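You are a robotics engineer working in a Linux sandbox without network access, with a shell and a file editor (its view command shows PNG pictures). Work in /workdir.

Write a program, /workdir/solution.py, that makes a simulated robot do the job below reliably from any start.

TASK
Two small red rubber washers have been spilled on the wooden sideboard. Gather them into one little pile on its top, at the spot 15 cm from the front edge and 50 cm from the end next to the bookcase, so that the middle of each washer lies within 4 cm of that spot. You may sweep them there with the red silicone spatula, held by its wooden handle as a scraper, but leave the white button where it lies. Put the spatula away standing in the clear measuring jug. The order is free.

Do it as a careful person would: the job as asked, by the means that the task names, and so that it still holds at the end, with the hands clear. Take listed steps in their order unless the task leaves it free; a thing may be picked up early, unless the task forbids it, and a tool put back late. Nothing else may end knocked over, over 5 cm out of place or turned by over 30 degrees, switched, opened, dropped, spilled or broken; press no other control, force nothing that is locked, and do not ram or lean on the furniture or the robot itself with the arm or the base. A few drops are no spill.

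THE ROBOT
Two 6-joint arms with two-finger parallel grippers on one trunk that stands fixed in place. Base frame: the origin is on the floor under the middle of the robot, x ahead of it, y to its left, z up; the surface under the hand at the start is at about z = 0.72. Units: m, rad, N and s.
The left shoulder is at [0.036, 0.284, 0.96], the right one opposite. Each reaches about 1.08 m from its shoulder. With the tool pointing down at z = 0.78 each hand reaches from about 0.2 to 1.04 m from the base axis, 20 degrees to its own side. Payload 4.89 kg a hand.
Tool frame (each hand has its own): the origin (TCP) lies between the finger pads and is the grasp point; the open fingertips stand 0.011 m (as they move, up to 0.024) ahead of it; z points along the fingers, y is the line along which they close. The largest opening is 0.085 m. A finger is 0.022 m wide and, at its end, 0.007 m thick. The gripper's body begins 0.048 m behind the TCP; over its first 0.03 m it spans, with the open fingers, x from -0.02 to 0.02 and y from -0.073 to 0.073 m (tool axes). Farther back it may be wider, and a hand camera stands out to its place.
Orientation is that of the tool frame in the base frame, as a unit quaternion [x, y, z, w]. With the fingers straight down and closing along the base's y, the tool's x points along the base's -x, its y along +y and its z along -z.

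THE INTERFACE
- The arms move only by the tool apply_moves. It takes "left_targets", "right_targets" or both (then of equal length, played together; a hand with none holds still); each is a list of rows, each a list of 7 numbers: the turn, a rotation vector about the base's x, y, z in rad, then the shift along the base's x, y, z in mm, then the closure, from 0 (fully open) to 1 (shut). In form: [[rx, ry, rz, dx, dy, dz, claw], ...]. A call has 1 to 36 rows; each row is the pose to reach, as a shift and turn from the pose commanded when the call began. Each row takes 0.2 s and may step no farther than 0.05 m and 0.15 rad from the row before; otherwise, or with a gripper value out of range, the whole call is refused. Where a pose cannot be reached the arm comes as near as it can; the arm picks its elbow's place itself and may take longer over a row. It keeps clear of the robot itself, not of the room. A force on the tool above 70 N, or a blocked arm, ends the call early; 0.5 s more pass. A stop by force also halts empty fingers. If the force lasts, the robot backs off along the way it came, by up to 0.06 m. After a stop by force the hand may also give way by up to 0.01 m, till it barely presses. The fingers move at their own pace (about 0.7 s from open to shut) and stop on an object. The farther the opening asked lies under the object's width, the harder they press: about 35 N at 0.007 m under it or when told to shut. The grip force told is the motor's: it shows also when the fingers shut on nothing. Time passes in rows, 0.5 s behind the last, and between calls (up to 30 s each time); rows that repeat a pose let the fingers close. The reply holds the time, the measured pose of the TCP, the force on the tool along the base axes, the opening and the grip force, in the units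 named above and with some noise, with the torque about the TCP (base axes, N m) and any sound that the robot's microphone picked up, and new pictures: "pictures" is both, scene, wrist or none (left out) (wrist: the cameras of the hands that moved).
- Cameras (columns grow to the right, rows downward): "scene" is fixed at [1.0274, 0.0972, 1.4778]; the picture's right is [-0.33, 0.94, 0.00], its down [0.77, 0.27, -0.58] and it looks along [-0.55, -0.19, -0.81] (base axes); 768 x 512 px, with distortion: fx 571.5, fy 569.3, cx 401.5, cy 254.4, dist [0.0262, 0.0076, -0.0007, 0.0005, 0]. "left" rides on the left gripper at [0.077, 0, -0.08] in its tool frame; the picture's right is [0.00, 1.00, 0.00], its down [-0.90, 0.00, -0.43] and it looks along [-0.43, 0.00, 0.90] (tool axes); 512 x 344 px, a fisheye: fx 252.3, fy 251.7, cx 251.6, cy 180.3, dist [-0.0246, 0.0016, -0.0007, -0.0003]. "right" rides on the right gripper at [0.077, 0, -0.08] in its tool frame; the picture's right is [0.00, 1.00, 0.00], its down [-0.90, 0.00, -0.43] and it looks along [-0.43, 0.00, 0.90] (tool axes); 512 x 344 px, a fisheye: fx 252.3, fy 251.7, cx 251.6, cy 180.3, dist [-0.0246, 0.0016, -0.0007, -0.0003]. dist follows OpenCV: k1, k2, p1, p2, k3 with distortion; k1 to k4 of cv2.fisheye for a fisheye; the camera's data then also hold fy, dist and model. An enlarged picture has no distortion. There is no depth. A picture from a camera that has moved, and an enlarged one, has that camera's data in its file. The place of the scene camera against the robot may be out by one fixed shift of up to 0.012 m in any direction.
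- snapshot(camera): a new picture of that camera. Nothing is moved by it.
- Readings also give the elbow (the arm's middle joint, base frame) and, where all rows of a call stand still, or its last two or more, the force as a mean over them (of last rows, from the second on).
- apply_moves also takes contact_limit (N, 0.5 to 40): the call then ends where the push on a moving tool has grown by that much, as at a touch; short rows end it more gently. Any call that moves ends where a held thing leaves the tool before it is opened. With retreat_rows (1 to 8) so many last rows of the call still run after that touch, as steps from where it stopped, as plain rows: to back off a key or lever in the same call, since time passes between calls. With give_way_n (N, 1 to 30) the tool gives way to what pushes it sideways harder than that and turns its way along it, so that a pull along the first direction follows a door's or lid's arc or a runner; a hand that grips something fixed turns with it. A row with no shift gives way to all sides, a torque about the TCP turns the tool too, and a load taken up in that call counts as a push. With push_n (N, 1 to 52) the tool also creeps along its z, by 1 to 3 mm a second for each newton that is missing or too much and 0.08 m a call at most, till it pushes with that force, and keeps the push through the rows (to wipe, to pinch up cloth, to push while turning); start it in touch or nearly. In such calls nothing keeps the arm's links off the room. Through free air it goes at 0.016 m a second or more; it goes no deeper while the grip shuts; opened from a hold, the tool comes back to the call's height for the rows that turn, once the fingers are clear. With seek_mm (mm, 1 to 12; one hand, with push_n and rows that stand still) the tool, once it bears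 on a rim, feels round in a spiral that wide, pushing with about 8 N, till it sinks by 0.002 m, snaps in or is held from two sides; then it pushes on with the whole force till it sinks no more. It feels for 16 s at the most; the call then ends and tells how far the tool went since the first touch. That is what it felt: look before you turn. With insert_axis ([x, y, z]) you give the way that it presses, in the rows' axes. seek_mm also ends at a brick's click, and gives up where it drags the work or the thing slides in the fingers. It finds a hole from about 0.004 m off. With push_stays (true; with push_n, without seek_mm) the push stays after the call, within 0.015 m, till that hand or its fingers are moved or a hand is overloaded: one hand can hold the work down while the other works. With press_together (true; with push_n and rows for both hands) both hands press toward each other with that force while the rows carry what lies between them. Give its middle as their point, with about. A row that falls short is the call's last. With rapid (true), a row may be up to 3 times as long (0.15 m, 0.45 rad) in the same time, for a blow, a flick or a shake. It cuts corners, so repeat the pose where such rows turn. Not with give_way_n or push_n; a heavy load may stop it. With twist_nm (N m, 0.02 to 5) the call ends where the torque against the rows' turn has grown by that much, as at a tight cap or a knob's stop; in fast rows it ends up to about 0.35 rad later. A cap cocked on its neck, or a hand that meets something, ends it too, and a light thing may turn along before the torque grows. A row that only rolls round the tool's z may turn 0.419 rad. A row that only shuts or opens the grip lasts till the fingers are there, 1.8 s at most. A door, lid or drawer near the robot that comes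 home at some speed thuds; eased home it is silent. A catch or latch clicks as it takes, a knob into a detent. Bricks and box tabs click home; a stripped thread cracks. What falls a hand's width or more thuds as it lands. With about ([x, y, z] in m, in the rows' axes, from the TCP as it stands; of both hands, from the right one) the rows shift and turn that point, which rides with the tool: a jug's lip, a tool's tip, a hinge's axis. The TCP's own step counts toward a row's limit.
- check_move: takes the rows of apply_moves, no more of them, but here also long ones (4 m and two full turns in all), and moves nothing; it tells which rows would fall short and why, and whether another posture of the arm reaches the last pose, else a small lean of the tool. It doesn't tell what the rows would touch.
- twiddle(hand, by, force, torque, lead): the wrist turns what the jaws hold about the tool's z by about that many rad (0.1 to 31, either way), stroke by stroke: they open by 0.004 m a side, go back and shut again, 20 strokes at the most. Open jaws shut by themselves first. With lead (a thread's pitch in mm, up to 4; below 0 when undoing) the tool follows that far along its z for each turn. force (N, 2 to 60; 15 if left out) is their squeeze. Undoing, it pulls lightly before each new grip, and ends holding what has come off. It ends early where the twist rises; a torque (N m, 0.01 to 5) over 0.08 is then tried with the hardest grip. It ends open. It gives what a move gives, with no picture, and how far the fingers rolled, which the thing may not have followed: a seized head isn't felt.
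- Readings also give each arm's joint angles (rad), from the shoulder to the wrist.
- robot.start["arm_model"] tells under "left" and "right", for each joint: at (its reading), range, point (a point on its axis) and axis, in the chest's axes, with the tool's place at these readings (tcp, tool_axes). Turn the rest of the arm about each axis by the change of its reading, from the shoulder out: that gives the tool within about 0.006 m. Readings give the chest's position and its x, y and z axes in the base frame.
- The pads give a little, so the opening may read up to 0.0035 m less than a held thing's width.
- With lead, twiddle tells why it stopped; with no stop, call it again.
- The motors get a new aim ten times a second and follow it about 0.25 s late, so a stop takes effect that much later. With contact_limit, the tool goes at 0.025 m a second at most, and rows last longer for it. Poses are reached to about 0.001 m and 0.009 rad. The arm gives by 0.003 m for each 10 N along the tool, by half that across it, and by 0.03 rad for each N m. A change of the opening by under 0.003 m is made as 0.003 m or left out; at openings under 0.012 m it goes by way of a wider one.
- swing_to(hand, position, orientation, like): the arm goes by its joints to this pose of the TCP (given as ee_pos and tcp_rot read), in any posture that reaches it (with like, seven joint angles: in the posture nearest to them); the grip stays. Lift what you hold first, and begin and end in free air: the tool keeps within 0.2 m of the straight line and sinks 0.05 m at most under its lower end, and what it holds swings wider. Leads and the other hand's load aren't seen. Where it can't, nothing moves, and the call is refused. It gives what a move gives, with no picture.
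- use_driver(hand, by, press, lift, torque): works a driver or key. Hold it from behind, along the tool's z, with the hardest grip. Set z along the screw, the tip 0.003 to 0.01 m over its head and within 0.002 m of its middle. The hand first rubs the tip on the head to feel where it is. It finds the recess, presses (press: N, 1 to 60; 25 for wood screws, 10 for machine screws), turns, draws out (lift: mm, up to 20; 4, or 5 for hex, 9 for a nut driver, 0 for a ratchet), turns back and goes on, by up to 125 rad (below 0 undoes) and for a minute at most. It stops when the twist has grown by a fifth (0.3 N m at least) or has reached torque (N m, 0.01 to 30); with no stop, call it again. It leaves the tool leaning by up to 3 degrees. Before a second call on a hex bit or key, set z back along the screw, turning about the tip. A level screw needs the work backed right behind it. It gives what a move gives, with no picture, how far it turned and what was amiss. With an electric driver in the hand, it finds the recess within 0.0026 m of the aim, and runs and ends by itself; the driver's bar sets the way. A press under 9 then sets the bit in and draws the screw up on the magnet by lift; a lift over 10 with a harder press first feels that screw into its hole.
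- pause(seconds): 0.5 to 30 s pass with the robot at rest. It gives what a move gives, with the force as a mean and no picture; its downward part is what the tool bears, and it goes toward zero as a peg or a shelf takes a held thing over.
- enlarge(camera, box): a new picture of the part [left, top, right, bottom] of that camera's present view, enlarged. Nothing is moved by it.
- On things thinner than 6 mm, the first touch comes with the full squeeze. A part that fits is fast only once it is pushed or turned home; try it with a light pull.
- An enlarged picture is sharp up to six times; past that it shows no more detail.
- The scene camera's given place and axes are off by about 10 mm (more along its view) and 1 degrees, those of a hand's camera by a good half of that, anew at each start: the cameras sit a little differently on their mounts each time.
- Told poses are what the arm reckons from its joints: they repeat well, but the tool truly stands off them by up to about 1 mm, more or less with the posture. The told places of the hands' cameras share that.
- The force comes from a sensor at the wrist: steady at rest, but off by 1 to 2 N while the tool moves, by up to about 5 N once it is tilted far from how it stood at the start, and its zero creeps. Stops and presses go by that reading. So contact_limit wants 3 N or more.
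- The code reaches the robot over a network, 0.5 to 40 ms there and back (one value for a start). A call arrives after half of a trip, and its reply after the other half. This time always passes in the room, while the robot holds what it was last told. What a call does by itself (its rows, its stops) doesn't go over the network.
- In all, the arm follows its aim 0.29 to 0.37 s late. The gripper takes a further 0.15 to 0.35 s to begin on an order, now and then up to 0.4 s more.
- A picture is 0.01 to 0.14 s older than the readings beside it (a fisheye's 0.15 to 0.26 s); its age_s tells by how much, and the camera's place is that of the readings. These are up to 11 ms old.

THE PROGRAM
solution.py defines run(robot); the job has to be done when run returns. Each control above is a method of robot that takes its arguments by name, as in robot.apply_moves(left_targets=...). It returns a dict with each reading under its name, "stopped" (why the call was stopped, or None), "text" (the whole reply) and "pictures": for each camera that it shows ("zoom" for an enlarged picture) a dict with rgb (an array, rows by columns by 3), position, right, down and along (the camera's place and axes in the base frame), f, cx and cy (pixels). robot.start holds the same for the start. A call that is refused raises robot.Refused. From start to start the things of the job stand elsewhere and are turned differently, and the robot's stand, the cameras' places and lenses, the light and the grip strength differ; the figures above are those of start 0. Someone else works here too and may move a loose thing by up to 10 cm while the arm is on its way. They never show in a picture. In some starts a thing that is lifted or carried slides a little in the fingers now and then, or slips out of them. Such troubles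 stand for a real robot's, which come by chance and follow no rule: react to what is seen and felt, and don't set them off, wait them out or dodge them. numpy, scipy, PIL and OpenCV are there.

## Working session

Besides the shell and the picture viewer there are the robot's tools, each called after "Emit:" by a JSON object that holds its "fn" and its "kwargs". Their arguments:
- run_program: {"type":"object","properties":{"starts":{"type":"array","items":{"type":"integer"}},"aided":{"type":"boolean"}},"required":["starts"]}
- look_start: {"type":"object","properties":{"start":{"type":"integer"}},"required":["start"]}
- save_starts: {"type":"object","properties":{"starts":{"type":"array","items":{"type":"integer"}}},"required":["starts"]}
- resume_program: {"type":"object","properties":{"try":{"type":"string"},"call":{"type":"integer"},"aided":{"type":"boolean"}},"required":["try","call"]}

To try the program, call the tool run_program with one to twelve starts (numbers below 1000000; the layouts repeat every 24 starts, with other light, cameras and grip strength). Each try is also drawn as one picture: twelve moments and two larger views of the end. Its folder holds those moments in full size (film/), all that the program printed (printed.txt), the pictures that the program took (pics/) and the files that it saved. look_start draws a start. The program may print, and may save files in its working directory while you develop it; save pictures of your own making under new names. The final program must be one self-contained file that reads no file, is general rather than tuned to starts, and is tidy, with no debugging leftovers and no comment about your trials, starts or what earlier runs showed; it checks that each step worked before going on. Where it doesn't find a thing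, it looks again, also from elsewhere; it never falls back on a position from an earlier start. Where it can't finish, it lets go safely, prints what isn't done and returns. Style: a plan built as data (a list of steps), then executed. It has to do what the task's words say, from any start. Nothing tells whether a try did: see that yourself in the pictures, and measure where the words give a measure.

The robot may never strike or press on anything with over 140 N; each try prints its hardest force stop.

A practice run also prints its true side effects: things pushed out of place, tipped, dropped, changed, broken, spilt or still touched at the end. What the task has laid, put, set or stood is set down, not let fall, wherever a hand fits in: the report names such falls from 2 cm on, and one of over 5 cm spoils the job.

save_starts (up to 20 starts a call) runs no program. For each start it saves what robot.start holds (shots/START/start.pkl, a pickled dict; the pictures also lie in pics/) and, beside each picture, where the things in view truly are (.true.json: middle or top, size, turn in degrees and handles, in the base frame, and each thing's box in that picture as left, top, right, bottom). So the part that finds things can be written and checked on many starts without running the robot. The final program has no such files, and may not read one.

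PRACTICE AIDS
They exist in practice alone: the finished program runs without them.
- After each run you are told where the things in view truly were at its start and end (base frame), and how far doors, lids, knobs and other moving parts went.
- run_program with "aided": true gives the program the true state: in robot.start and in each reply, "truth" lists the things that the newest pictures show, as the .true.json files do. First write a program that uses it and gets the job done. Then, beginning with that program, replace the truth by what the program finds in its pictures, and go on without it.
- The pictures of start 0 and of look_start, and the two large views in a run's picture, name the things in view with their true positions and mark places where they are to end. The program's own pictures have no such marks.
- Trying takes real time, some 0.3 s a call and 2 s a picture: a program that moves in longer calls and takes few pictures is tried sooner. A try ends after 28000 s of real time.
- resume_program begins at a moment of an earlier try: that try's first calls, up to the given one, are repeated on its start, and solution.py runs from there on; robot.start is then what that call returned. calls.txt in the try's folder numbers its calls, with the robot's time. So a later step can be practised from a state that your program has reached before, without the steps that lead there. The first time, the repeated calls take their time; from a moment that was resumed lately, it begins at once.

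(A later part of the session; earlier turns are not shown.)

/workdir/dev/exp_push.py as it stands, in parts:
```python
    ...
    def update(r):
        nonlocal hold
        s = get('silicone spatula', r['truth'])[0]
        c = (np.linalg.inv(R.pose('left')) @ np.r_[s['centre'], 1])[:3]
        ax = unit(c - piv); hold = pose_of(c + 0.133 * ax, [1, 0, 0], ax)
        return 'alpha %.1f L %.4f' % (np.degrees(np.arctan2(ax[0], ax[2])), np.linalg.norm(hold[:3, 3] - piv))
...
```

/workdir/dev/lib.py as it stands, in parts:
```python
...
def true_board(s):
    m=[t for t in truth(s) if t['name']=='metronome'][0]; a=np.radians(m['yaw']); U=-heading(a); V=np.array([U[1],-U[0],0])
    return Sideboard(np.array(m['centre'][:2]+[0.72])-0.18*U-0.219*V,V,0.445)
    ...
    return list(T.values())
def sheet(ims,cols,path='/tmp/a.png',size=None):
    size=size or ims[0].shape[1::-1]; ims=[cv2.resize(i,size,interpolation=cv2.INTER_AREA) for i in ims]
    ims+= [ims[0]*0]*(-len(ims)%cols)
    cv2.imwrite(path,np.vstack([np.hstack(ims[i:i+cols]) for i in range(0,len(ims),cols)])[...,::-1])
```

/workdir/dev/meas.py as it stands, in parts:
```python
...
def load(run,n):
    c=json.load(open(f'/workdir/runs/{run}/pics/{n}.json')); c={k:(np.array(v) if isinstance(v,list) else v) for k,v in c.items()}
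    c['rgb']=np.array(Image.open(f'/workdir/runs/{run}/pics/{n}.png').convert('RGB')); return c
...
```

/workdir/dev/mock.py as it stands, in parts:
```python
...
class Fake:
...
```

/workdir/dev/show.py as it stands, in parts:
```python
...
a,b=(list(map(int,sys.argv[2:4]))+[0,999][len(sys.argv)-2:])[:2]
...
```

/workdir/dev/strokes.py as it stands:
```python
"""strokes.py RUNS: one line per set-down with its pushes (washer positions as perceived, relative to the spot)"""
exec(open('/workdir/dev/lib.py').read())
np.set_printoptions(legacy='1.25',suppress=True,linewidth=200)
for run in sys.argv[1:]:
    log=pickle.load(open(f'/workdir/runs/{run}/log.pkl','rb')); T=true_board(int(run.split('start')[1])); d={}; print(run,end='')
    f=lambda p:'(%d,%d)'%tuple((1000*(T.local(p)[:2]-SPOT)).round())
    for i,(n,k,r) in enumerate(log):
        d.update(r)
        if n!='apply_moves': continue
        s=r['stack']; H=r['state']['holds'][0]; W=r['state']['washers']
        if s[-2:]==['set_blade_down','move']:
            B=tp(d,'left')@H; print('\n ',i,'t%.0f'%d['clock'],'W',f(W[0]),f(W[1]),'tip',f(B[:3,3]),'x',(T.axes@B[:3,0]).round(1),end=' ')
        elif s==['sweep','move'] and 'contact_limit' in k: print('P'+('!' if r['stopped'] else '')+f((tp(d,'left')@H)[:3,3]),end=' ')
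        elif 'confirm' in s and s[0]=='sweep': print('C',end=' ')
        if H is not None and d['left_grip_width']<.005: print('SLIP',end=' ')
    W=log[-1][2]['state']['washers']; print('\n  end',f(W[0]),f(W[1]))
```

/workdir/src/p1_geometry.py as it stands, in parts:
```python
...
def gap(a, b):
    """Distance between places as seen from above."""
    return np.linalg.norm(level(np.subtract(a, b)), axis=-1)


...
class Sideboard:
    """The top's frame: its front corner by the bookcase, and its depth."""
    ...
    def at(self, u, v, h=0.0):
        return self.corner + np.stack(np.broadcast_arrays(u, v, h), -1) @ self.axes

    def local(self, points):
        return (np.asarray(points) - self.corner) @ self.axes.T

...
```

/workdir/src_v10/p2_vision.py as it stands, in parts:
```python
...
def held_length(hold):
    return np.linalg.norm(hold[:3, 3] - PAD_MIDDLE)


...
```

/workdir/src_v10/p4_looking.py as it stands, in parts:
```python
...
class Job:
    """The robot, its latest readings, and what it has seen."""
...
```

Emit:
{"fn": "run_program", "kwargs": {"starts": [168,169,170,171,172,173,174,175,176,177,178,179], "aided": false}}

```text
start 168: the program ran to its end; ended at 262 s after 147 calls; force stops 0; side effects: none; picture: runs/036_start168/film.png
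truly, at the start (base frame, m): tap washer middle [0.567, -0.197, 0.722], turned -36.0 degrees; teak sideboard top top [0.971, 0.019, 0.72], turned -135.0 degrees; tap washer middle [0.639, -0.115, 0.722], turned -48.0 degrees; silicone spatula middle [0.798, -0.167, 0.726], turned -122.0 degrees; water jug top [0.73, -0.022, 0.724], turned 47.0 degrees; metronome rod middle [0.486, -0.373, 0.855], turned to 0.0 degrees (shut -32.0, open 32.0); metronome middle [0.53, -0.417, 0.825], turned -135.0 degrees; metronome catch middle [0.481, -0.368, 0.782], slid to 0.0 (shut 0.0, open 0.04); metronome key middle [0.476, -0.471, 0.75], turned to 0.0 degrees (shut 0.0, open 360.0); coat button middle [0.682, -0.378, 0.722], turned 45.0 degrees; measuring jug middle [0.74, -0.011, 0.792], turned 47.0 degrees; top teak sideboard drawer middle [0.551, -0.306, 0.597], slid to 0.0 (shut 0.0, open 0.338)
truly, at the end (base frame, m): tap washer middle [0.701, -0.154, 0.722], turned -38.0 degrees; teak sideboard top top [0.971, 0.019, 0.72], turned -135.0 degrees; tap washer middle [0.701, -0.128, 0.722], turned -47.0 degrees; silicone spatula middle [0.767, -0.005, 0.843], turned -152.0 degrees; water jug top [0.73, -0.022, 0.724], turned 48.0 degrees; book middle [0.338, -0.687, 1.216], turned -135.0 degrees
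truly, parts that move: metronome rod turns from -32 (shut) to 32 (open) degrees: 0 at the start, 0 to 0 on the way, 0 at the end; metronome catch slides from 0 (shut) to 40 (open) mm: 0 at the start, 0 to 0 on the way, 0 at the end; metronome key turns from 0 (shut) to 360 (open) degrees: 0 at the start, 0 to 0 on the way, 0 at the end; top teak sideboard drawer slides from 0 (shut) to 338 (open) mm: 0 at the start, 0 to 0 on the way, 0 at the end; record player tone arm turns from 0 (shut) to 44 (open) degrees: 0 at the start, 0 to 0 on the way, 0 at the end; middle teak sideboard drawer slides from 0 (shut) to 338 (open) mm: 0 at the start, 0 to 0 on the way, 0 at the end; right teak sideboard door turns from 0 (shut) to 108 (open) degrees: 0 at the start, 0 to 0 on the way, 0 at the end
Trying to sweep the washers together at the spot: the spatula slipped out of the fingers.
Done: the washers lie at the spot
Done: the spatula stands in the jug
Done: the hands are clear

start 169: the program ran to its end; ended at 305 s after 164 calls; force stops 0; side effects: none; picture: runs/036_start169/film.png
truly, at the start (base frame, m): tap washer middle [0.53, -0.251, 0.722], turned 99.0 degrees; teak sideboard top top [0.971, 0.019, 0.72], turned -135.0 degrees; tap washer middle [0.633, -0.163, 0.722], turned 151.0 degrees; silicone spatula middle [0.784, -0.199, 0.726], turned -150.0 degrees; metronome rod middle [0.486, -0.373, 0.855], turned to 0.0 degrees (shut -32.0, open 32.0); metronome middle [0.53, -0.417, 0.825], turned -135.0 degrees; metronome catch middle [0.481, -0.368, 0.782], slid to 0.0 (shut 0.0, open 0.04); metronome key middle [0.476, -0.471, 0.75], turned to 0.0 degrees (shut 0.0, open 360.0); coat button middle [0.645, -0.416, 0.722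], turned 45.0 degrees; measuring jug middle [0.761, -0.006, 0.792], turned -125.0 degrees; top teak sideboard drawer middle [0.551, -0.306, 0.597], slid to 0.0 (shut 0.0, open 0.338)
truly, at the end (base frame, m): tap washer middle [0.704, -0.159, 0.722], turned 91.0 degrees; teak sideboard top top [0.971, 0.019, 0.72], turned -135.0 degrees; tap washer middle [0.693, -0.137, 0.722], turned 164.0 degrees; silicone spatula middle [0.737, -0.027, 0.85], turned 45.0 degrees; book middle [0.338, -0.687, 1.216], turned -135.0 degrees
truly, parts that move: metronome rod turns from -32 (shut) to 32 (open) degrees: 0 at the start, 0 to 0 on the way, 0 at the end; metronome catch slides from 0 (shut) to 40 (open) mm: 0 at the start, 0 to 0 on the way, 0 at the end; metronome key turns from 0 (shut) to 360 (open) degrees: 0 at the start, 0 to 0 on the way, 0 at the end; top teak sideboard drawer slides from 0 (shut) to 338 (open) mm: 0 at the start, 0 to 0 on the way, 0 at the end; record player tone arm turns from 0 (shut) to 44 (open) degrees: 0 at the start, 0 to 0 on the way, 0 at the end; middle teak sideboard drawer slides from 0 (shut) to 338 (open) mm: 0 at the start, 0 to 0 on the way, 0 at the end; right teak sideboard door turns from 0 (shut) to 108 (open) degrees: 0 at the start, 0 to 0 on the way, 0 at the end
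Trying to take the spatula by its handle: the spatula slipped out of the fingers.
Trying to sweep the washers together at the spot: the spatula slipped out of the fingers.
Done: the washers lie at the spot
Done: the spatula stands in the jug
Done: the hands are clear

start 170: the program ran to its end; ended at 443 s after 274 calls; force stops 0; side effects: none; picture: runs/036_start170/film.png
truly, at the start (base frame, m): tap washer middle [0.529, -0.255, 0.722], turned 114.0 degrees; teak sideboard top top [0.971, 0.019, 0.72], turned -135.0 degrees; tap washer middle [0.807, 0.046, 0.722], turned 88.0 degrees; silicone spatula middle [0.822, -0.18, 0.726], turned -123.0 degrees; water jug top [1.039, 0.155, 0.724], turned -86.0 degrees; metronome rod middle [0.486, -0.373, 0.855], turned to 0.0 degrees (shut -32.0, open 32.0); metronome middle [0.53, -0.417, 0.825], turned -135.0 degrees; coat button middle [0.696, -0.365, 0.722], turned 45.0 degrees; metronome catch middle [0.481, -0.368, 0.782], slid to 0.0 (shut 0.0, open 0.04); measuring jug middle [1.04, 0.14, 0.792], turned -86.0 degrees
truly, at the end (base frame, m): tap washer middle [0.693, -0.141, 0.722], turned 99.0 degrees; teak sideboard top top [0.971, 0.019, 0.72], turned -135.0 degrees; tap washer middle [0.726, -0.147, 0.722], turned 112.0 degrees; silicone spatula middle [1.0, 0.146, 0.843], turned 15.0 degrees; book middle [0.338, -0.687, 1.216], turned -135.0 degrees
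truly, parts that move: metronome rod turns from -32 (shut) to 32 (open) degrees: 0 at the start, 0 to 0 on the way, 0 at the end; metronome catch slides from 0 (shut) to 40 (open) mm: 0 at the start, 0 to 0 on the way, 0 at the end; record player tone arm turns from 0 (shut) to 44 (open) degrees: 0 at the start, 0 to 0 on the way, 0 at the end; top teak sideboard drawer slides from 0 (shut) to 338 (open) mm: 0 at the start, 0 to 0 on the way, 0 at the end; metronome key turns from 0 (shut) to 360 (open) degrees: 0 at the start, 0 to 0 on the way, 0 at the end; middle teak sideboard drawer slides from 0 (shut) to 338 (open) mm: 0 at the start, 0 to 0 on the way, 0 at the end; right teak sideboard door turns from 0 (shut) to 108 (open) degrees: 0 at the start, 0 to 0 on the way, 0 at the end
Trying to sweep the washers together at the spot: the spatula slipped out of the fingers.
Trying to take the spatula by its handle: the spatula slipped out of the fingers.
Done: the washers lie at the spot
Done: the spatula stands in the jug
Done: the hands are clear

start 171: the program ran to its end; ended at 289 s after 180 calls; force stops 0; side effects: none; picture: runs/036_start171/film.png
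truly, at the start (base frame, m): tap washer middle [0.364, -0.415, 0.722], turned -102.0 degrees; teak sideboard top top [0.971, 0.019, 0.72], turned -135.0 degrees; tap washer middle [0.626, -0.173, 0.722], turned -67.0 degrees; silicone spatula middle [0.737, -0.072, 0.726], turned 134.0 degrees; water jug top [1.051, 0.141, 0.724], turned -151.0 degrees; metronome rod middle [0.486, -0.373, 0.855], turned to 0.0 degrees (shut -32.0, open 32.0); metronome middle [0.53, -0.417, 0.825], turned -135.0 degrees; metronome catch middle [0.481, -0.368, 0.782], slid to 0.0 (shut 0.0, open 0.04); coat button middle [0.668, -0.393, 0.722], turned 45.0 degrees; metronome key middle [0.476, -0.471, 0.75], turned to 0.0 degrees (shut 0.0, open 360.0); top teak sideboard drawer middle [0.551, -0.306, 0.597], slid to 0.0 (shut 0.0, open 0.338)
truly, at the end (base frame, m): tap washer middle [0.687, -0.141, 0.722], turned -78.0 degrees; teak sideboard top top [0.971, 0.019, 0.72], turned -135.0 degrees; tap washer middle [0.708, -0.13, 0.722], turned -66.0 degrees; silicone spatula middle [1.012, 0.144, 0.842], turned -1.0 degrees; water jug top [1.051, 0.141, 0.724], turned -150.0 degrees; book middle [0.338, -0.687, 1.216], turned -135.0 degrees
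truly, parts that move: metronome rod turns from -32 (shut) to 32 (open) degrees: 0 at the start, 0 to 0 on the way, 0 at the end; metronome catch slides from 0 (shut) to 40 (open) mm: 0 at the start, 0 to 0 on the way, 0 at the end; metronome key turns from 0 (shut) to 360 (open) degrees: 0 at the start, 0 to 0 on the way, 0 at the end; top teak sideboard drawer slides from 0 (shut) to 338 (open) mm: 0 at the start, 0 to 0 on the way, 0 at the end; record player tone arm turns from 0 (shut) to 44 (open) degrees: 0 at the start, 0 to 0 on the way, 0 at the end; right teak sideboard door turns from 0 (shut) to 108 (open) degrees: 0 at the start, 0 to 0 on the way, 0 at the end; middle teak sideboard drawer slides from 0 (shut) to 338 (open) mm: 0 at the start, 0 to 0 on the way, 0 at the end
Done: the washers lie at the spot
Done: the spatula stands in the jug
Done: the hands are clear

start 172: the program ran to its end; ended at 270 s after 157 calls; force stops 0; side effects: none; picture: runs/036_start172/film.png
truly, at the start (base frame, m): tap washer middle [0.56, -0.209, 0.722], turned 129.0 degrees; teak sideboard top top [0.971, 0.019, 0.72], turned -135.0 degrees; tap washer middle [0.756, 0.015, 0.722], turned -46.0 degrees; silicone spatula middle [0.919, -0.095, 0.726], turned -166.0 degrees; water jug top [1.0, 0.229, 0.724], turned 86.0 degrees; metronome rod middle [0.486, -0.373, 0.855], turned to 0.0 degrees (shut -32.0, open 32.0); metronome middle [0.53, -0.417, 0.825], turned -135.0 degrees; metronome catch middle [0.481, -0.368, 0.782], slid to 0.0 (shut 0.0, open 0.04); coat button middle [0.803, -0.258, 0.722], turned 45.0 degrees; top teak sideboard drawer middle [0.551, -0.306, 0.597], slid to 0.0 (shut 0.0, open 0.338)
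truly, at the end (base frame, m): tap washer middle [0.697, -0.157, 0.722], turned 137.0 degrees; teak sideboard top top [0.971, 0.019, 0.72], turned -135.0 degrees; tap washer middle [0.715, -0.13, 0.722], turned -46.0 degrees; silicone spatula middle [0.966, 0.208, 0.844], turned 33.0 degrees; water jug top [1.0, 0.229, 0.724], turned 86.0 degrees; book middle [0.338, -0.687, 1.216], turned -135.0 degrees
truly, parts that move: metronome rod turns from -32 (shut) to 32 (open) degrees: 0 at the start, 0 to 0 on the way, 0 at the end; metronome catch slides from 0 (shut) to 40 (open) mm: 0 at the start, 0 to 0 on the way, 0 at the end; top teak sideboard drawer slides from 0 (shut) to 338 (open) mm: 0 at the start, 0 to 0 on the way, 0 at the end; record player tone arm turns from 0 (shut) to 44 (open) degrees: 0 at the start, 0 to 0 on the way, 0 at the end; right teak sideboard door turns from 0 (shut) to 108 (open) degrees: 0 at the start, 0 to 0 on the way, 0 at the end; middle teak sideboard drawer slides from 0 (shut) to 338 (open) mm: 0 at the start, 0 to 0 on the way, 0 at the end; metronome key turns from 0 (shut) to 360 (open) degrees: 0 at the start, 0 to 0 on the way, 0 at the end
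Trying to take the spatula by its handle: the spatula slipped out of the fingers.
Done: the washers lie at the spot
Done: the spatula stands in the jug
Done: the hands are clear

start 173: the program ran to its end; ended at 342 s after 189 calls; force stops 0; side effects: none; picture: runs/036_start173/film.png
truly, at the start (base frame, m): tap washer middle [0.358, -0.393, 0.722], turned 2.0 degrees; tap washer middle [0.568, -0.187, 0.722], turned 105.0 degrees; silicone spatula middle [0.773, -0.107, 0.726], turned 113.0 degrees; water jug top [0.906, 0.023, 0.724], turned 106.0 degrees; metronome rod middle [0.451, -0.409, 0.855], turned to 0.0 degrees (shut -32.0, open 32.0); metronome middle [0.495, -0.453, 0.825], turned -135.0 degrees; metronome catch middle [0.445, -0.403, 0.782], slid to 0.0 (shut 0.0, open 0.04); coat button middle [0.625, -0.436, 0.722], turned 45.0 degrees; top teak sideboard drawer middle [0.516, -0.341, 0.597], slid to 0.0 (shut 0.0, open 0.338); measuring jug middle [0.902, 0.037, 0.792], turned 106.0 degrees
truly, at the end (base frame, m): tap washer middle [0.66, -0.176, 0.722], turned -18.0 degrees; teak sideboard top top [0.936, -0.016, 0.72], turned -135.0 degrees; tap washer middle [0.683, -0.181, 0.722], turned 100.0 degrees; silicone spatula middle [0.866, 0.022, 0.844], turned 7.0 degrees
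truly, parts that move: metronome rod turns from -32 (shut) to 32 (open) degrees: 0 at the start, 0 to 0 on the way, 0 at the end; metronome catch slides from 0 (shut) to 40 (open) mm: 0 at the start, 0 to 0 on the way, 0 at the end; top teak sideboard drawer slides from 0 (shut) to 338 (open) mm: 0 at the start, 0 to 0 on the way, 0 at the end; record player tone arm turns from 0 (shut) to 44 (open) degrees: 0 at the start, 0 to 0 on the way, 0 at the end; right teak sideboard door turns from 0 (shut) to 108 (open) degrees: 0 at the start, 0 to 0 on the way, 0 at the end; metronome key turns from 0 (shut) to 360 (open) degrees: 0 at the start, 0 to 0 on the way, 0 at the end; middle teak sideboard drawer slides from 0 (shut) to 338 (open) mm: 0 at the start, 0 to 0 on the way, 0 at the end
Trying to sweep the washers together at the spot: no way was found to sweep a washer to the spot.
Trying to sweep the washers together at the spot: no way was found to sweep a washer to the spot.
Trying to sweep the washers together at the spot: no way was found to sweep a washer to the spot.
Trying to sweep the washers together at the spot: no way was found to sweep a washer to the spot.
Trying to sweep the washers together at the spot: the strokes get nowhere, so the spatula is taken anew.
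Done: the washers lie at the spot
Done: the spatula stands in the jug
Done: the hands are clear

start 174: the program ran to its end; ended at 297 s after 165 calls; force stops 0; side effects: none; picture: runs/036_start174/film.png
truly, at the start (base frame, m): tap washer middle [0.624, -0.161, 0.722], turned 22.0 degrees; teak sideboard top top [1.006, 0.054, 0.72], turned -135.0 degrees; tap washer middle [0.678, -0.098, 0.722], turned 41.0 degrees; silicone spatula middle [0.931, -0.086, 0.726], turned 106.0 degrees; water jug top [1.004, 0.171, 0.724], turned 102.0 degrees; metronome rod middle [0.522, -0.338, 0.855], turned to 0.0 degrees (shut -32.0, open 32.0); metronome middle [0.566, -0.382, 0.825], turned -135.0 degrees; metronome catch middle [0.516, -0.332, 0.782], slid to 0.0 (shut 0.0, open 0.04); coat button middle [0.737, -0.323, 0.722], turned 45.0 degrees; measuring jug middle [1.001, 0.185, 0.792], turned 102.0 degrees; top teak sideboard drawer middle [0.587, -0.271, 0.597], slid to 0.0 (shut 0.0, open 0.338)
truly, at the end (base frame, m): tap washer middle [0.738, -0.118, 0.722], turned 27.0 degrees; teak sideboard top top [1.006, 0.054, 0.72], turned -135.0 degrees; tap washer middle [0.738, -0.093, 0.722], turned 41.0 degrees; silicone spatula middle [0.967, 0.151, 0.846], turned 29.0 degrees; water jug top [1.004, 0.171, 0.724], turned 102.0 degrees; book middle [0.374, -0.651, 1.216], turned -135.0 degrees; book middle [0.364, -0.675, 1.215], turned -135.0 degrees; book middle [0.346, -0.685, 1.219], turned -135.0 degrees
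truly, parts that move: metronome rod turns from -32 (shut) to 32 (open) degrees: 0 at the start, 0 to 0 on the way, 0 at the end; metronome catch slides from 0 (shut) to 40 (open) mm: 0 at the start, 0 to 0 on the way, 0 at the end; top teak sideboard drawer slides from 0 (shut) to 338 (open) mm: 0 at the start, 0 to 0 on the way, 0 at the end; record player tone arm turns from 0 (shut) to 44 (open) degrees: 0 at the start, 0 to 0 on the way, 0 at the end; metronome key turns from 0 (shut) to 360 (open) degrees: 0 at the start, 0 to 0 on the way, 0 at the end; right teak sideboard door turns from 0 (shut) to 108 (open) degrees: 0 at the start, 0 to 0 on the way, 0 at the end; middle teak sideboard drawer slides from 0 (shut) to 338 (open) mm: 0 at the start, 0 to 0 on the way, 0 at the end
Trying to sweep the washers together at the spot: the spatula slipped out of the fingers.
Trying to sweep the washers together at the spot: the spatula slipped out of the fingers.
Done: the washers lie at the spot
Done: the spatula stands in the jug
Done: the hands are clear

start 175: the program ran to its end; ended at 200 s after 114 calls; force stops 0; side effects: none; picture: runs/036_start175/film.png
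truly, at the start (base frame, m): tap washer middle [0.63, -0.131, 0.722], turned 75.0 degrees; teak sideboard top top [1.006, 0.054, 0.72], turned -135.0 degrees; tap washer middle [0.699, -0.082, 0.722], turned 163.0 degrees; silicone spatula middle [0.87, -0.096, 0.726], turned 39.0 degrees; water jug top [0.815, 0.097, 0.724], turned -65.0 degrees; metronome rod middle [0.522, -0.338, 0.855], turned to 0.0 degrees (shut -32.0, open 32.0); metronome catch middle [0.516, -0.332, 0.782], slid to 0.0 (shut 0.0, open 0.04); metronome middle [0.566, -0.382, 0.825], turned -135.0 degrees; metronome key middle [0.512, -0.436, 0.75], turned to 0.0 degrees (shut 0.0, open 360.0); measuring jug middle [0.821, 0.084, 0.792], turned -65.0 degrees; coat button middle [0.74, -0.32, 0.722], turned 45.0 degrees; top teak sideboard drawer middle [0.587, -0.271, 0.597], slid to 0.0 (shut 0.0, open 0.338)
truly, at the end (base frame, m): tap washer middle [0.736, -0.121, 0.722], turned 72.0 degrees; teak sideboard top top [1.006, 0.054, 0.72], turned -135.0 degrees; tap washer middle [0.735, -0.095, 0.722], turned 157.0 degrees; silicone spatula middle [0.856, 0.101, 0.844], turned -173.0 degrees; book middle [0.374, -0.651, 1.216], turned -135.0 degrees; book middle [0.364, -0.675, 1.215], turned -135.0 degrees; book middle [0.346, -0.685, 1.219], turned -135.0 degrees
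truly, parts that move: metronome rod turns from -32 (shut) to 32 (open) degrees: 0 at the start, 0 to 0 on the way, 0 at the end; metronome catch slides from 0 (shut) to 40 (open) mm: 0 at the start, 0 to 0 on the way, 0 at the end; metronome key turns from 0 (shut) to 360 (open) degrees: 0 at the start, 0 to 0 on the way, 0 at the end; top teak sideboard drawer slides from 0 (shut) to 338 (open) mm: 0 at the start, 0 to 0 on the way, 0 at the end; record player tone arm turns from 0 (shut) to 44 (open) degrees: 0 at the start, 0 to 0 on the way, 0 at the end; right teak sideboard door turns from 0 (shut) to 108 (open) degrees: 0 at the start, 0 to 0 on the way, 0 at the end; middle teak sideboard drawer slides from 0 (shut) to 338 (open) mm: 0 at the start, 0 to 0 on the way, 0 at the end
Done: the washers lie at the spot
Done: the spatula stands in the jug
Done: the hands are clear

start 176: the program ran to its end; ended at 527 s after 282 calls; force stops 0; side effects: none; picture: runs/036_start176/film.png
truly, at the start (base frame, m): tap washer middle [0.598, -0.163, 0.722], turned -91.0 degrees; teak sideboard top top [0.971, 0.019, 0.72], turned -135.0 degrees; tap washer middle [0.746, -0.043, 0.722], turned -69.0 degrees; silicone spatula middle [1.021, 0.037, 0.726], turned 152.0 degrees; water jug top [1.054, 0.223, 0.724], turned 129.0 degrees; metronome rod middle [0.486, -0.373, 0.855], turned to 0.0 degrees (shut -32.0, open 32.0); metronome middle [0.53, -0.417, 0.825], turned -135.0 degrees; metronome catch middle [0.481, -0.368, 0.782], slid to 0.0 (shut 0.0, open 0.04); coat button middle [0.784, -0.277, 0.722], turned 45.0 degrees; top teak sideboard drawer middle [0.551, -0.306, 0.597], slid to 0.0 (shut 0.0, open 0.338); measuring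 jug middle [1.044, 0.235, 0.792], turned 129.0 degrees
truly, at the end (base frame, m): tap washer middle [0.698, -0.151, 0.722], turned -87.0 degrees; teak sideboard top top [0.971, 0.019, 0.72], turned -135.0 degrees; tap washer middle [0.726, -0.131, 0.722], turned -72.0 degrees; silicone spatula middle [1.022, 0.206, 0.839], turned 32.0 degrees; water jug top [1.053, 0.223, 0.724], turned 129.0 degrees; book middle [0.338, -0.687, 1.216], turned -135.0 degrees
truly, parts that move: metronome rod turns from -32 (shut) to 32 (open) degrees: 0 at the start, 0 to 0 on the way, 0 at the end; metronome catch slides from 0 (shut) to 40 (open) mm: 0 at the start, 0 to 0 on the way, 0 at the end; top teak sideboard drawer slides from 0 (shut) to 338 (open) mm: 0 at the start, 0 to 0 on the way, 0 at the end; record player tone arm turns from 0 (shut) to 44 (open) degrees: 0 at the start, 0 to 0 on the way, 0 at the end; right teak sideboard door turns from 0 (shut) to 108 (open) degrees: 0 at the start, 0 to 0 on the way, 0 at the end; metronome key turns from 0 (shut) to 360 (open) degrees: 0 at the start, 0 to 0 on the way, 0 at the end; middle teak sideboard drawer slides from 0 (shut) to 338 (open) mm: 0 at the start, 0 to 0 on the way, 0 at the end; record player platter turns from 0 (shut) to 360 (open) degrees: 0 at the start, 0 to 0 on the way, 0 at the end
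Trying to sweep the washers together at the spot: the spatula slipped out of the fingers.
Trying to stand the spatula in the jug: the spatula slipped out of the fingers.
Trying to take the spatula by its handle: the spatula slipped out of the fingers.
Trying to stand the spatula in the jug: the spatula slipped out of the fingers.
Trying to stand the spatula in the jug: the spatula slipped out of the fingers.
Done: the washers lie at the spot
Done: the spatula stands in the jug
Done: the hands are clear

start 177: the program ran to its end; ended at 219 s after 118 calls; force stops 0; side effects: none; picture: runs/036_start177/film.png
truly, at the start (base frame, m): tap washer middle [0.568, -0.223, 0.722], turned -143.0 degrees; teak sideboard top top [0.971, 0.019, 0.72], turned -135.0 degrees; tap washer middle [0.661, -0.114, 0.722], turned -45.0 degrees; silicone spatula middle [0.89, -0.106, 0.726], turned 119.0 degrees; water jug top [1.058, 0.117, 0.724], turned -109.0 degrees; metronome rod middle [0.486, -0.373, 0.855], turned to 0.0 degrees (shut -32.0, open 32.0); metronome middle [0.53, -0.417, 0.825], turned -135.0 degrees; metronome catch middle [0.481, -0.368, 0.782], slid to 0.0 (shut 0.0, open 0.04); coat button middle [0.786, -0.275, 0.722], turned 45.0 degrees
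truly, at the end (base frame, m): tap washer middle [0.689, -0.136, 0.722], turned -137.0 degrees; teak sideboard top top [0.971, 0.019, 0.72], turned -135.0 degrees; tap washer middle [0.715, -0.132, 0.722], turned -41.0 degrees; silicone spatula middle [1.018, 0.118, 0.843], turned -3.0 degrees; water jug top [1.058, 0.117, 0.724], turned -109.0 degrees; book middle [0.338, -0.687, 1.216], turned -135.0 degrees
truly, parts that move: metronome rod turns from -32 (shut) to 32 (open) degrees: 0 at the start, 0 to 0 on the way, 0 at the end; metronome catch slides from 0 (shut) to 40 (open) mm: 0 at the start, 0 to 0 on the way, 0 at the end; record player tone arm turns from 0 (shut) to 44 (open) degrees: 0 at the start, 0 to 0 on the way, 0 at the end; right teak sideboard door turns from 0 (shut) to 108 (open) degrees: 0 at the start, 0 to 0 on the way, 0 at the end; top teak sideboard drawer slides from 0 (shut) to 338 (open) mm: 0 at the start, 0 to 0 on the way, 0 at the end
Done: the washers lie at the spot
Done: the spatula stands in the jug
Done: the hands are clear

start 178: the program ran to its end; ended at 192 s after 100 calls; force stops 0; side effects: none; picture: runs/036_start178/film.png
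truly, at the start (base frame, m): tap washer middle [0.629, -0.149, 0.722], turned 45.0 degrees; teak sideboard top top [1.006, 0.054, 0.72], turned -135.0 degrees; tap washer middle [0.733, -0.06, 0.722], turned -97.0 degrees; silicone spatula middle [1.002, 0.003, 0.726], turned -123.0 degrees; water jug top [1.069, 0.295, 0.724], turned -55.0 degrees; metronome rod middle [0.522, -0.338, 0.855], turned to 0.0 degrees (shut -32.0, open 32.0); metronome middle [0.566, -0.382, 0.825], turned -135.0 degrees; metronome catch middle [0.516, -0.332, 0.782], slid to 0.0 (shut 0.0, open 0.04); metronome key middle [0.512, -0.436, 0.75], turned to 0.0 degrees (shut 0.0, open 360.0); coat button middle [0.827, -0.234, 0.722], turned 45.0 degrees; top teak sideboard drawer middle [0.587, -0.271, 0.597], slid to 0.0 (shut 0.0, open 0.338)
truly, at the end (base frame, m): tap washer middle [0.729, -0.116, 0.722], turned 62.0 degrees; teak sideboard top top [1.006, 0.054, 0.72], turned -135.0 degrees; tap washer middle [0.748, -0.101, 0.722], turned -115.0 degrees; silicone spatula middle [1.028, 0.279, 0.847], turned 23.0 degrees; water jug top [1.068, 0.295, 0.724], turned -55.0 degrees; book middle [0.374, -0.651, 1.216], turned -135.0 degrees; book middle [0.364, -0.675, 1.215], turned -135.0 degrees; book middle [0.346, -0.685, 1.219], turned -135.0 degrees
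truly, parts that move: metronome rod turns from -32 (shut) to 32 (open) degrees: 0 at the start, 0 to 0 on the way, 0 at the end; metronome catch slides from 0 (shut) to 40 (open) mm: 0 at the start, 0 to 0 on the way, 0 at the end; metronome key turns from 0 (shut) to 360 (open) degrees: 0 at the start, 0 to 0 on the way, 0 at the end; top teak sideboard drawer slides from 0 (shut) to 338 (open) mm: 0 at the start, 0 to 0 on the way, 0 at the end; record player tone arm turns from 0 (shut) to 44 (open) degrees: 0 at the start, 0 to 0 on the way, 0 at the end; right teak sideboard door turns from 0 (shut) to 108 (open) degrees: 0 at the start, 0 to 0 on the way, 0 at the end; record player platter turns from 0 (shut) to 360 (open) degrees: 0 at the start, 0 to 0 on the way, 0 at the end
Done: the washers lie at the spot
Done: the spatula stands in the jug
Done: the hands are clear

start 179: the program ran to its end; ended at 219 s after 125 calls; force stops 0; side effects: none; picture: runs/036_start179/film.png
truly, at the start (base frame, m): tap washer middle [0.624, -0.18, 0.722], turned 98.0 degrees; teak sideboard top top [0.971, 0.019, 0.72], turned -135.0 degrees; tap washer middle [0.756, -0.059, 0.722], turned 1.0 degrees; silicone spatula middle [0.977, 0.044, 0.726], turned 47.0 degrees; water jug top [0.97, 0.233, 0.724], turned 55.0 degrees; metronome rod middle [0.486, -0.373, 0.855], turned to 0.0 degrees (shut -32.0, open 32.0); metronome catch middle [0.481, -0.368, 0.782], slid to 0.0 (shut 0.0, open 0.04); metronome middle [0.53, -0.417, 0.825], turned -135.0 degrees; metronome key middle [0.476, -0.471, 0.75], turned to 0.0 degrees (shut 0.0, open 360.0); coat button middle [0.778, -0.283, 0.722], turned 45.0 degrees; measuring jug middle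 [0.979, 0.245, 0.792], turned 55.0 degrees; top teak sideboard drawer middle [0.551, -0.306, 0.597], slid to 0.0 (shut 0.0, open 0.338)
truly, at the end (base frame, m): tap washer middle [0.701, -0.158, 0.722], turned 79.0 degrees; teak sideboard top top [0.971, 0.019, 0.72], turned -135.0 degrees; tap washer middle [0.71, -0.126, 0.722], turned 10.0 degrees; silicone spatula middle [0.941, 0.199, 0.841], turned 48.0 degrees; book middle [0.338, -0.687, 1.216], turned -135.0 degrees
truly, parts that move: metronome rod turns from -32 (shut) to 32 (open) degrees: 0 at the start, 0 to 0 on the way, 0 at the end; metronome catch slides from 0 (shut) to 40 (open) mm: 0 at the start, 0 to 0 on the way, 0 at the end; metronome key turns from 0 (shut) to 360 (open) degrees: 0 at the start, 0 to 0 on the way, 0 at the end; top teak sideboard drawer slides from 0 (shut) to 338 (open) mm: 0 at the start, 0 to 0 on the way, 0 at the end; record player tone arm turns from 0 (shut) to 44 (open) degrees: 0 at the start, 0 to 0 on the way, 0 at the end; right teak sideboard door turns from 0 (shut) to 108 (open) degrees: 0 at the start, 0 to 0 on the way, 0 at the end
Done: the washers lie at the spot
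Done: the spatula stands in the jug
Done: the hands are clear
```

```bash
cd /workdir; cp -r src src_v11; OMP_NUM_THREADS=1 python3 dev/strokes.py 036_start173 036_start170; cat > /tmp/t173.py <<'EOF'
src=open('/workdir/dev/mock.py').read().split("if __name__=='__main__'")[0]; exec(src)
np.set_printoptions(legacy='1.25',suppress=True,linewidth=200)
log=pickle.load(open('/workdir/runs/036_start173/log.pkl','rb')); i=next(i for i,(n,k,r) in enumerate(log) if 'put_down' in r['stack']); st=log[i][2]['state']
F=Fake(5); job=Job(F); r=job.room
for k,v in st.items():
    if k not in('board','errors','holds'): setattr(r,k,v)
r.board=b=Sideboard(st['board']['corner'],st['board']['backward'],st['board']['depth']); L=lambda p:(1000*b.local(p)).round()
for _,_,q in log[:i]: job.readings.update({k:v for k,v in q.items() if k!='pictures'})
H=job.left.hold=st['holds'][0]; print(i,'hold',np.degrees(np.arctan2(H[0,2],H[2,2])),held_length(H),H[1,2],'washers',[L(w) for w in r.washers.values()],'met',L(r.metronome),'jug',L(r.jug),'btn',L(r.button))
EOF
OMP_NUM_THREADS=1 python3 /tmp/t173.py
```

```text
036_start173
  42 t86 W (-82,-69) (-375,-72) tip (-103,-86) x [-0.8 -0.6  0.1] P(-79,-66) P(-63,-56) P(-47,-42) P(-31,-31) P(-16,-17) P(-11,-10) P(1,-8) 
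  71 t127 W (4,9) (-377,-70) tip (-403,-76) x [ 1.   0.2 -0.1] P(-369,-68) P(-349,-63) P(-327,-55) P(-304,-51) C 
  106 t220 W (4,9) (-287,-45) tip (-306,-53) x [-0.9 -0.4  0.1] P(-282,-42) P(-263,-35) P(-244,-26) P(-224,-18) 
  125 t248 W (4,9) (-210,-12) tip (-237,-11) x [ 1.   0.  -0.1] P(-206,-13) P(-192,-9) P(-173,-8) P(-155,-10) P(-135,-8) P(-118,-8) P(-100,-12) P(-83,-10) P(-65,-9) 
  159 t287 W (4,9) (-54,-8) tip (-81,-4) x [ 1.  -0.1 -0.1] P(-50,-10) P(-36,-7) P(-26,-11) 
  end (6,11) (-8,-11)
036_start170
  44 t95 W (-205,-47) (203,-63) tip (229,-68) x [-1.   0.2 -0.1] P(197,-63) P(192,-58) P(177,-52) 
  60 t114 W (-205,-47) (170,-42) tip (200,-45) x [-1.   0.1 -0.1] P(163,-41) P(143,-29) 
  73 t131 W (-205,-47) (134,-19) tip (161,-16) x [-1.  -0.1 -0.1] P(131,-18) P(119,-18) 
  86 t147 W (-205,-47) (117,-11) tip (147,-14) x [-1.   0.1 -0.1] P(111,-11) P(94,1) P(88,5) 
  102 t168 W (-205,-47) (81,18) tip (109,23) x [-1.  -0.2 -0.1] P(79,18) 
  112 t180 W (-205,-47) (74,25) tip (99,33) x [-0.9 -0.3 -0.1] P(71,22) P(51,18) 
  125 t196 W (-205,-47) (58,19) tip (83,29) x [-0.9 -0.3 -0.1] P(59,18) P(46,16) 
  138 t211 W (-205,-47) (58,19) tip (84,27) x [-0.9 -0.3 -0.1] P(61,21) P(44,15) 
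  152 t234 W (-205,-47) (58,19) tip (85,28) x [0.9 0.3 0.1] P(53,16) P(31,10) SLIP 
  197 t321 W (-206,-47) (46,42) tip (67,60) x [-0.7 -0.7 -0.1] P(46,40) P(34,33) P(22,19) 
  213 t345 W (-206,-46) (10,16) tip (-233,-50) x [ 1.   0.2 -0.1] P(-199,-46) P(-184,-42) P(-167,-39) P(-151,-33) P(-132,-31) P(-114,-24) P(-101,-20) P(-81,-18) 
  244 t381 W (-69,-12) (10,16) tip (-97,-14) x [ 1.   0.1 -0.1] P(-64,-13) P(-43,-8) P(-24,-9) 
  end (-11,-12) (9,15)
87 hold 27.035809862195677 0.22611298013347553 -0.0011056419664736798 washers [array([504., 160.,   2.]), array([212., 106.,   2.])] met [254. 218.   0.] jug [809. 173.   0.] btn [283. 300.   2.]
```

View /workdir/runs/036_start173/film.png

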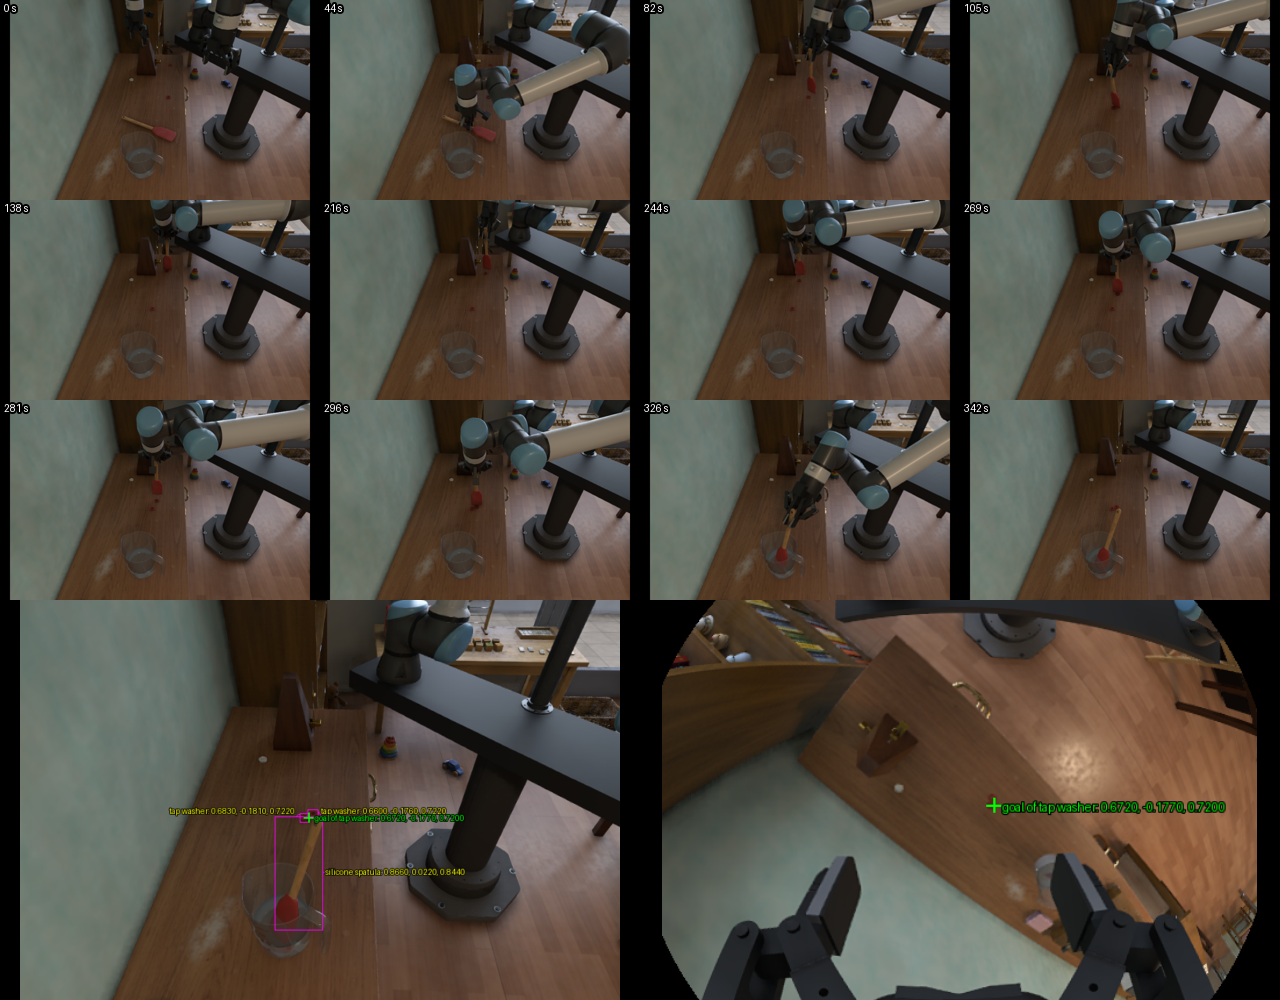

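```bash
cd /workdir && cat > dev/jumps.py <<'EOF'
"""jumps.py RUNS: changes of the metronome, jug and button estimates"""
exec(open('/workdir/dev/lib.py').read())
np.set_printoptions(legacy='1.25',suppress=True,linewidth=200)
for run in sys.argv[1:]:
    log=pickle.load(open(f'{run}/log.pkl','rb')); T=true_board(int(run.split('start')[1])); last={}; out=[]
    for i,(n,k,r) in enumerate(log):
        st=r.get('state') or {}
        for name in ('metronome','jug','button'):
            p=st.get(name)
            if p is None: continue
            if name in last and gap(p,last[name])>.012 or name=='metronome' and name not in last and gap(p,T.at(.18,.219))>.008: out.append('%d %s %s'%(i,name[:3],(1000*T.local(p)[:2]).round().astype(int)))
            last[name]=p
    if out or len(last)<3: print(run,list(last) if len(last)<3 else '',' | '.join(out))
EOF
OMP_NUM_THREADS=1 python3 dev/jumps.py runs/03[2456]_start*; OMP_NUM_THREADS=1 python3 dev/show.py 036_start170 122 158 | cut -c1-120; sed -n 366,430p src/p2_vision.py
```

```text
runs/032_start121  63 met [213 216] | 69 met [183 215] | 84 met [219 217] | 87 met [184 215] | 95 met [216 217] | 102 met [243 218] | 105 met [219 217] | 134 met [182 221] | 140 met [196 216] | 143 met [184 215] | 146 met [198 216] | 155 met [219 217] | 160 met [246 219]
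runs/032_start123  20 met [218 221] | 32 met [188 225] | 63 met [219 222] | 90 met [181 225] | 141 met [219 222]
runs/032_start124  92 met [184 237] | 99 met [206 224] | 128 met [185 224]
runs/032_start125  35 met [186 223] | 42 met [226 222] | 46 met [203 223] | 49 met [222 223] | 52 met [204 222] | 56 met [185 230] | 69 met [211 222] | 72 met [224 222] | 106 met [182 223] | 162 met [215 222]
runs/032_start127  81 met [198 223] | 84 met [222 220] | 101 met [215 217]
runs/032_start128  82 met [199 217]
runs/032_start129  100 met [198 217]
runs/032_start131  37 met [200 218] | 45 met [184 221]
runs/034_start144  121 met [214 224] | 124 met [184 221] | 134 met [216 224] | 137 met [204 224] | 180 met [184 221] | 188 met [204 224] | 193 met [217 224]
runs/034_start148  94 met [171 219] | 124 met [182 239] | 127 met [182 219] | 166 met [201 218] | 169 met [183 218]
runs/034_start149  20 met [217 219] | 35 met [185 217] | 46 met [180 233] | 63 met [218 220] | 78 met [245 221] | 84 met [217 219] | 129 met [209 217] | 136 met [184 218] | 157 met [212 219]
runs/034_start151  79 met [184 222] | 98 met [183 223]
runs/034_start153  60 met [177 237] | 64 met [181 223]
runs/035_start156  20 met [185 237] | 34 met [184 221]
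runs/035_start158  20 met [197 217] | 35 met [186 221] | 109 met [178 236] | 119 met [183 220] | 147 met [199 216]
runs/035_start159  188 met [182 236]
runs/035_start160  127 jug [711 170] | 133 jug [703 158]
runs/035_start161  20 met [218 221] | 35 met [184 223] | 56 met [221 220] | 59 met [185 223] | 92 met [218 220]
runs/035_start164  182 met [196 218] | 187 met [180 223]
runs/035_start165  54 met [221 220] | 68 met [184 222] | 104 met [217 221] | 117 met [184 222] | 193 met [227 221]
runs/035_start166  49 met [207 223] | 73 met [179 219] | 85 met [213 220] | 91 met [183 219] | 97 met [214 220] | 103 met [182 219] | 115 met [207 220] | 118 met [183 219] | 127 met [204 222] | 130 met [222 223] | 133 met [183 220]
runs/036_start169  30 met [193 225] | 50 met [180 223]
runs/036_start171  159 met [213 217] | 162 met [183 221]
runs/036_start173  71 met [225 224] | 75 met [255 217] | 95 met [183 227] | 163 met [176 241] | 166 met [176 222] | 169 met [179 244] | 181 met [220 226] | 186 met [185 232] | 189 met [225 225]
runs/036_start174  45 met [184 221]
runs/036_start176  206 met [200 217] | 229 met [187 219]
runs/036_start179  37 met [201 218] | 45 met [183 220]
122 sweep>travel l t192 [561 171 254] tip[585 180  22] w14 F1 
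123 sweep>look l 
125 sweep>set_blade l t196 [561 171 233] tip[583 179   1] w14 F1 stopped in row
126 sweep l t199 [536 161 234] tip[559 168   0] w14 F1 
127 sweep>look l 
129 sweep l t202 [522 157 234] tip[546 166   1] w13 F1 
130 sweep>look l 
132 sweep l t205 [529 159 256] tip[543 173  23] w13 F1 
133 sweep>look l 
135 sweep>travel l t207 [562 170 255] tip[584 178  21] w13 F1 
136 sweep>look l 
138 sweep>set_blade l t211 [561 170 233] tip[584 177   0] w13 F1 stopped in row
139 sweep l t214 [536 162 234] tip[561 171   1] w13 F0 
140 sweep>look l 
142 sweep l t218 [522 156 235] tip[544 165   1] w13 F1 
143 sweep>look l 
145 sweep l t220 [530 158 256] tip[543 170  22] w13 F1 
146 sweep>look l 
148 sweep>travel l t226 [536 172 257] tip[554 187  24] w13 F1 
149 sweep>travel l t229 [562 170 256] tip[584 178  23] w13 F1 
150 sweep>look l 
152 sweep>set_blade l t234 [562 170 226] tip[585 178  -7] w13 F1 stopped in row
153 sweep l t238 [530 159 227] tip[553 166   0] w13 F0 
154 sweep>look l 
156 sweep l t241 [508 153 227] tip[531 160   1] w9 F0 
157 recover>open_to l t243 [508 153 227]  w46 F1 
158 search>go_to_out>travel l t247 [481   1 331]  w46 F0 


def fit_solid(views, solid, foot, stages=((7, 0.008), (3, 0.002))):
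    """The foot's place near this one where the outline fits best, and how well, from 0 to 1."""
    match = 0
    for width, step in stages:
        outlines = [silhouette(view, foot + solid.corners) for view in views]

        def score(shifts):
            shifts = np.pad(shifts, ((0, 0), (0, 1)))[:, None]
            fits = [np.clip(view.contrast(outline + shifts, solid.weights, width), -0.3, 1)
                    for view, outline in zip(views, outlines)]
            return mean_seen(np.stack(fits), (0, -1), 70)

        shift, match = climb(score, (0, 0), (step, step), 2)
        foot = foot + np.append(shift, 0)
    return foot, match


def shows_solid(views, solid, foot):
    """Whether the views take in most of the outline that the thing would have at this place."""
    return sum(np.isfinite(view.sample(silhouette(view, foot + solid.corners))[:, 0]).mean() for view in views) > 0.8


def find_solid(views, board, solid, near=None):
    """The best place for the thing on the top, or near this place, and how well it fits there."""
    def allowed(places):
        return (board.inset(places) > 0.03) & (near is None or gap(places, near) < MOVED_AT_MOST)

    def light(foot):
        inside = foot + 0.02 * heading(np.linspace(0, 6, 12)) + 0.02 * UP
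        return mean_seen(np.array([view.sample(inside) - wood for view, wood in zip(views, woods)]) @ LIGHT)

    cell, woods = 0.006, [wood_colour(view, board) for view in views]
    layers = [smooth(np.clip((view.sample(top_cells(board, cell, height)) - wood) @ solid.weights, -1, 2),
                     ring(0, radius, cell)) for view, wood in zip(views, woods) for height, radius in solid.core]
    cells = top_cells(board, cell)
    filled = allowed(cells) * mean_seen(np.sqrt(np.maximum(layers, 0)), 0, len(solid.core))
    fits = [fit_solid(views, solid, cells[index]) for index in peaks(filled, 0.3, 11, 6)]
    fits = [fit for fit in fits if allowed(fit[0]) and solid.light[0] < light(fit[0]) < solid.light[1]]
    return max(fits, key=lambda fit: fit[1], default=(None, 0))


def jug_handle_line(foot, angle):
    """Points down the middle of the jug's handle when it points this way."""
    radius = np.array([0.072, 0.085, 0.097, 0.100, 0.100, 0.100, 0.100])
    height = np.array([0.125, 0.125, 0.118, 0.100, 0.080, 0.062, 0.045])
    return foot + radius[:, None] * heading(angle)[..., None, :] + height[:, None] * UP


def find_jug_handle(views, foot):
    """The way that the jug's handle points, or None where the pictures don't tell."""
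    angles = np.radians(np.arange(0, 360, 3.0))
    lines, body, standing_out = jug_handle_line(foot, angles), jug_corners(JUG_HEIGHT) + foot, []
    for view in views:
        rim = view.project(silhouette(view, body))
        rim = cv2.convexHull(np.nan_to_num(rim).astype(np.float32))
        pixels = view.project(lines)
        free = [[cv2.pointPolygonTest(rim, tuple(p), True) < -2 for p in line] for line in pixels.tolist()]
        grey = np.where(free, view.colour_at(pixels) @ GREY, np.nan)
        beside = np.fmax(np.roll(grey, 4, 0), np.roll(grey, -4, 0))
        standing_out.append(np.clip(grey - beside, -0.05, 0.15))
    score = ndimage.uniform_filter1d(mean_seen(np.stack(standing_out), (0, -1), 10), 3, mode='wrap')
    best = np.argmax(score)
    others = score[np.cos(angles - angles[best]) < 0.9]
```

```bash
cd /workdir && OMP_NUM_THREADS=1 python3 dev/show.py 036_start170 28 122 | grep -v "look l $" | awk '{print $1,$2,$4,$(NF-4),$(NF-3),$(NF-2),$(NF-1),$NF}' | cut -c1-80 | awk 'NR%3==0' ; cat > dev/sheet.py <<'EOF'
"""sheet.py RUN CALLS: the logged pictures of these calls side by side in /tmp/a.png"""
import pickle,sys,cv2,numpy as np
log=pickle.load(open(f'/workdir/runs/{sys.argv[1]}/log.pkl','rb')); ims=[]
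for i in sys.argv[2:]:
    p=next(iter(log[int(i)][2]['pictures'].values())); im=cv2.resize(cv2.imdecode(p['rgb'],1)[...,::-1],(512,344)).copy(); cv2.putText(im,i,(5,20),0,.7,(0,255,255),2); ims.append(im)
while len(ims)%3: ims.append(0*ims[0])
cv2.imwrite('/tmp/a.png',np.vstack([np.hstack(ims[i:i+3]) for i in range(0,len(ims),3)]))
EOF
python3 dev/sheet.py 036_start170 42 100 123 130 131 140
```

```text
awk: cmd. line:1: (FILENAME=- FNR=3) fatal: attempt to access field -1
```

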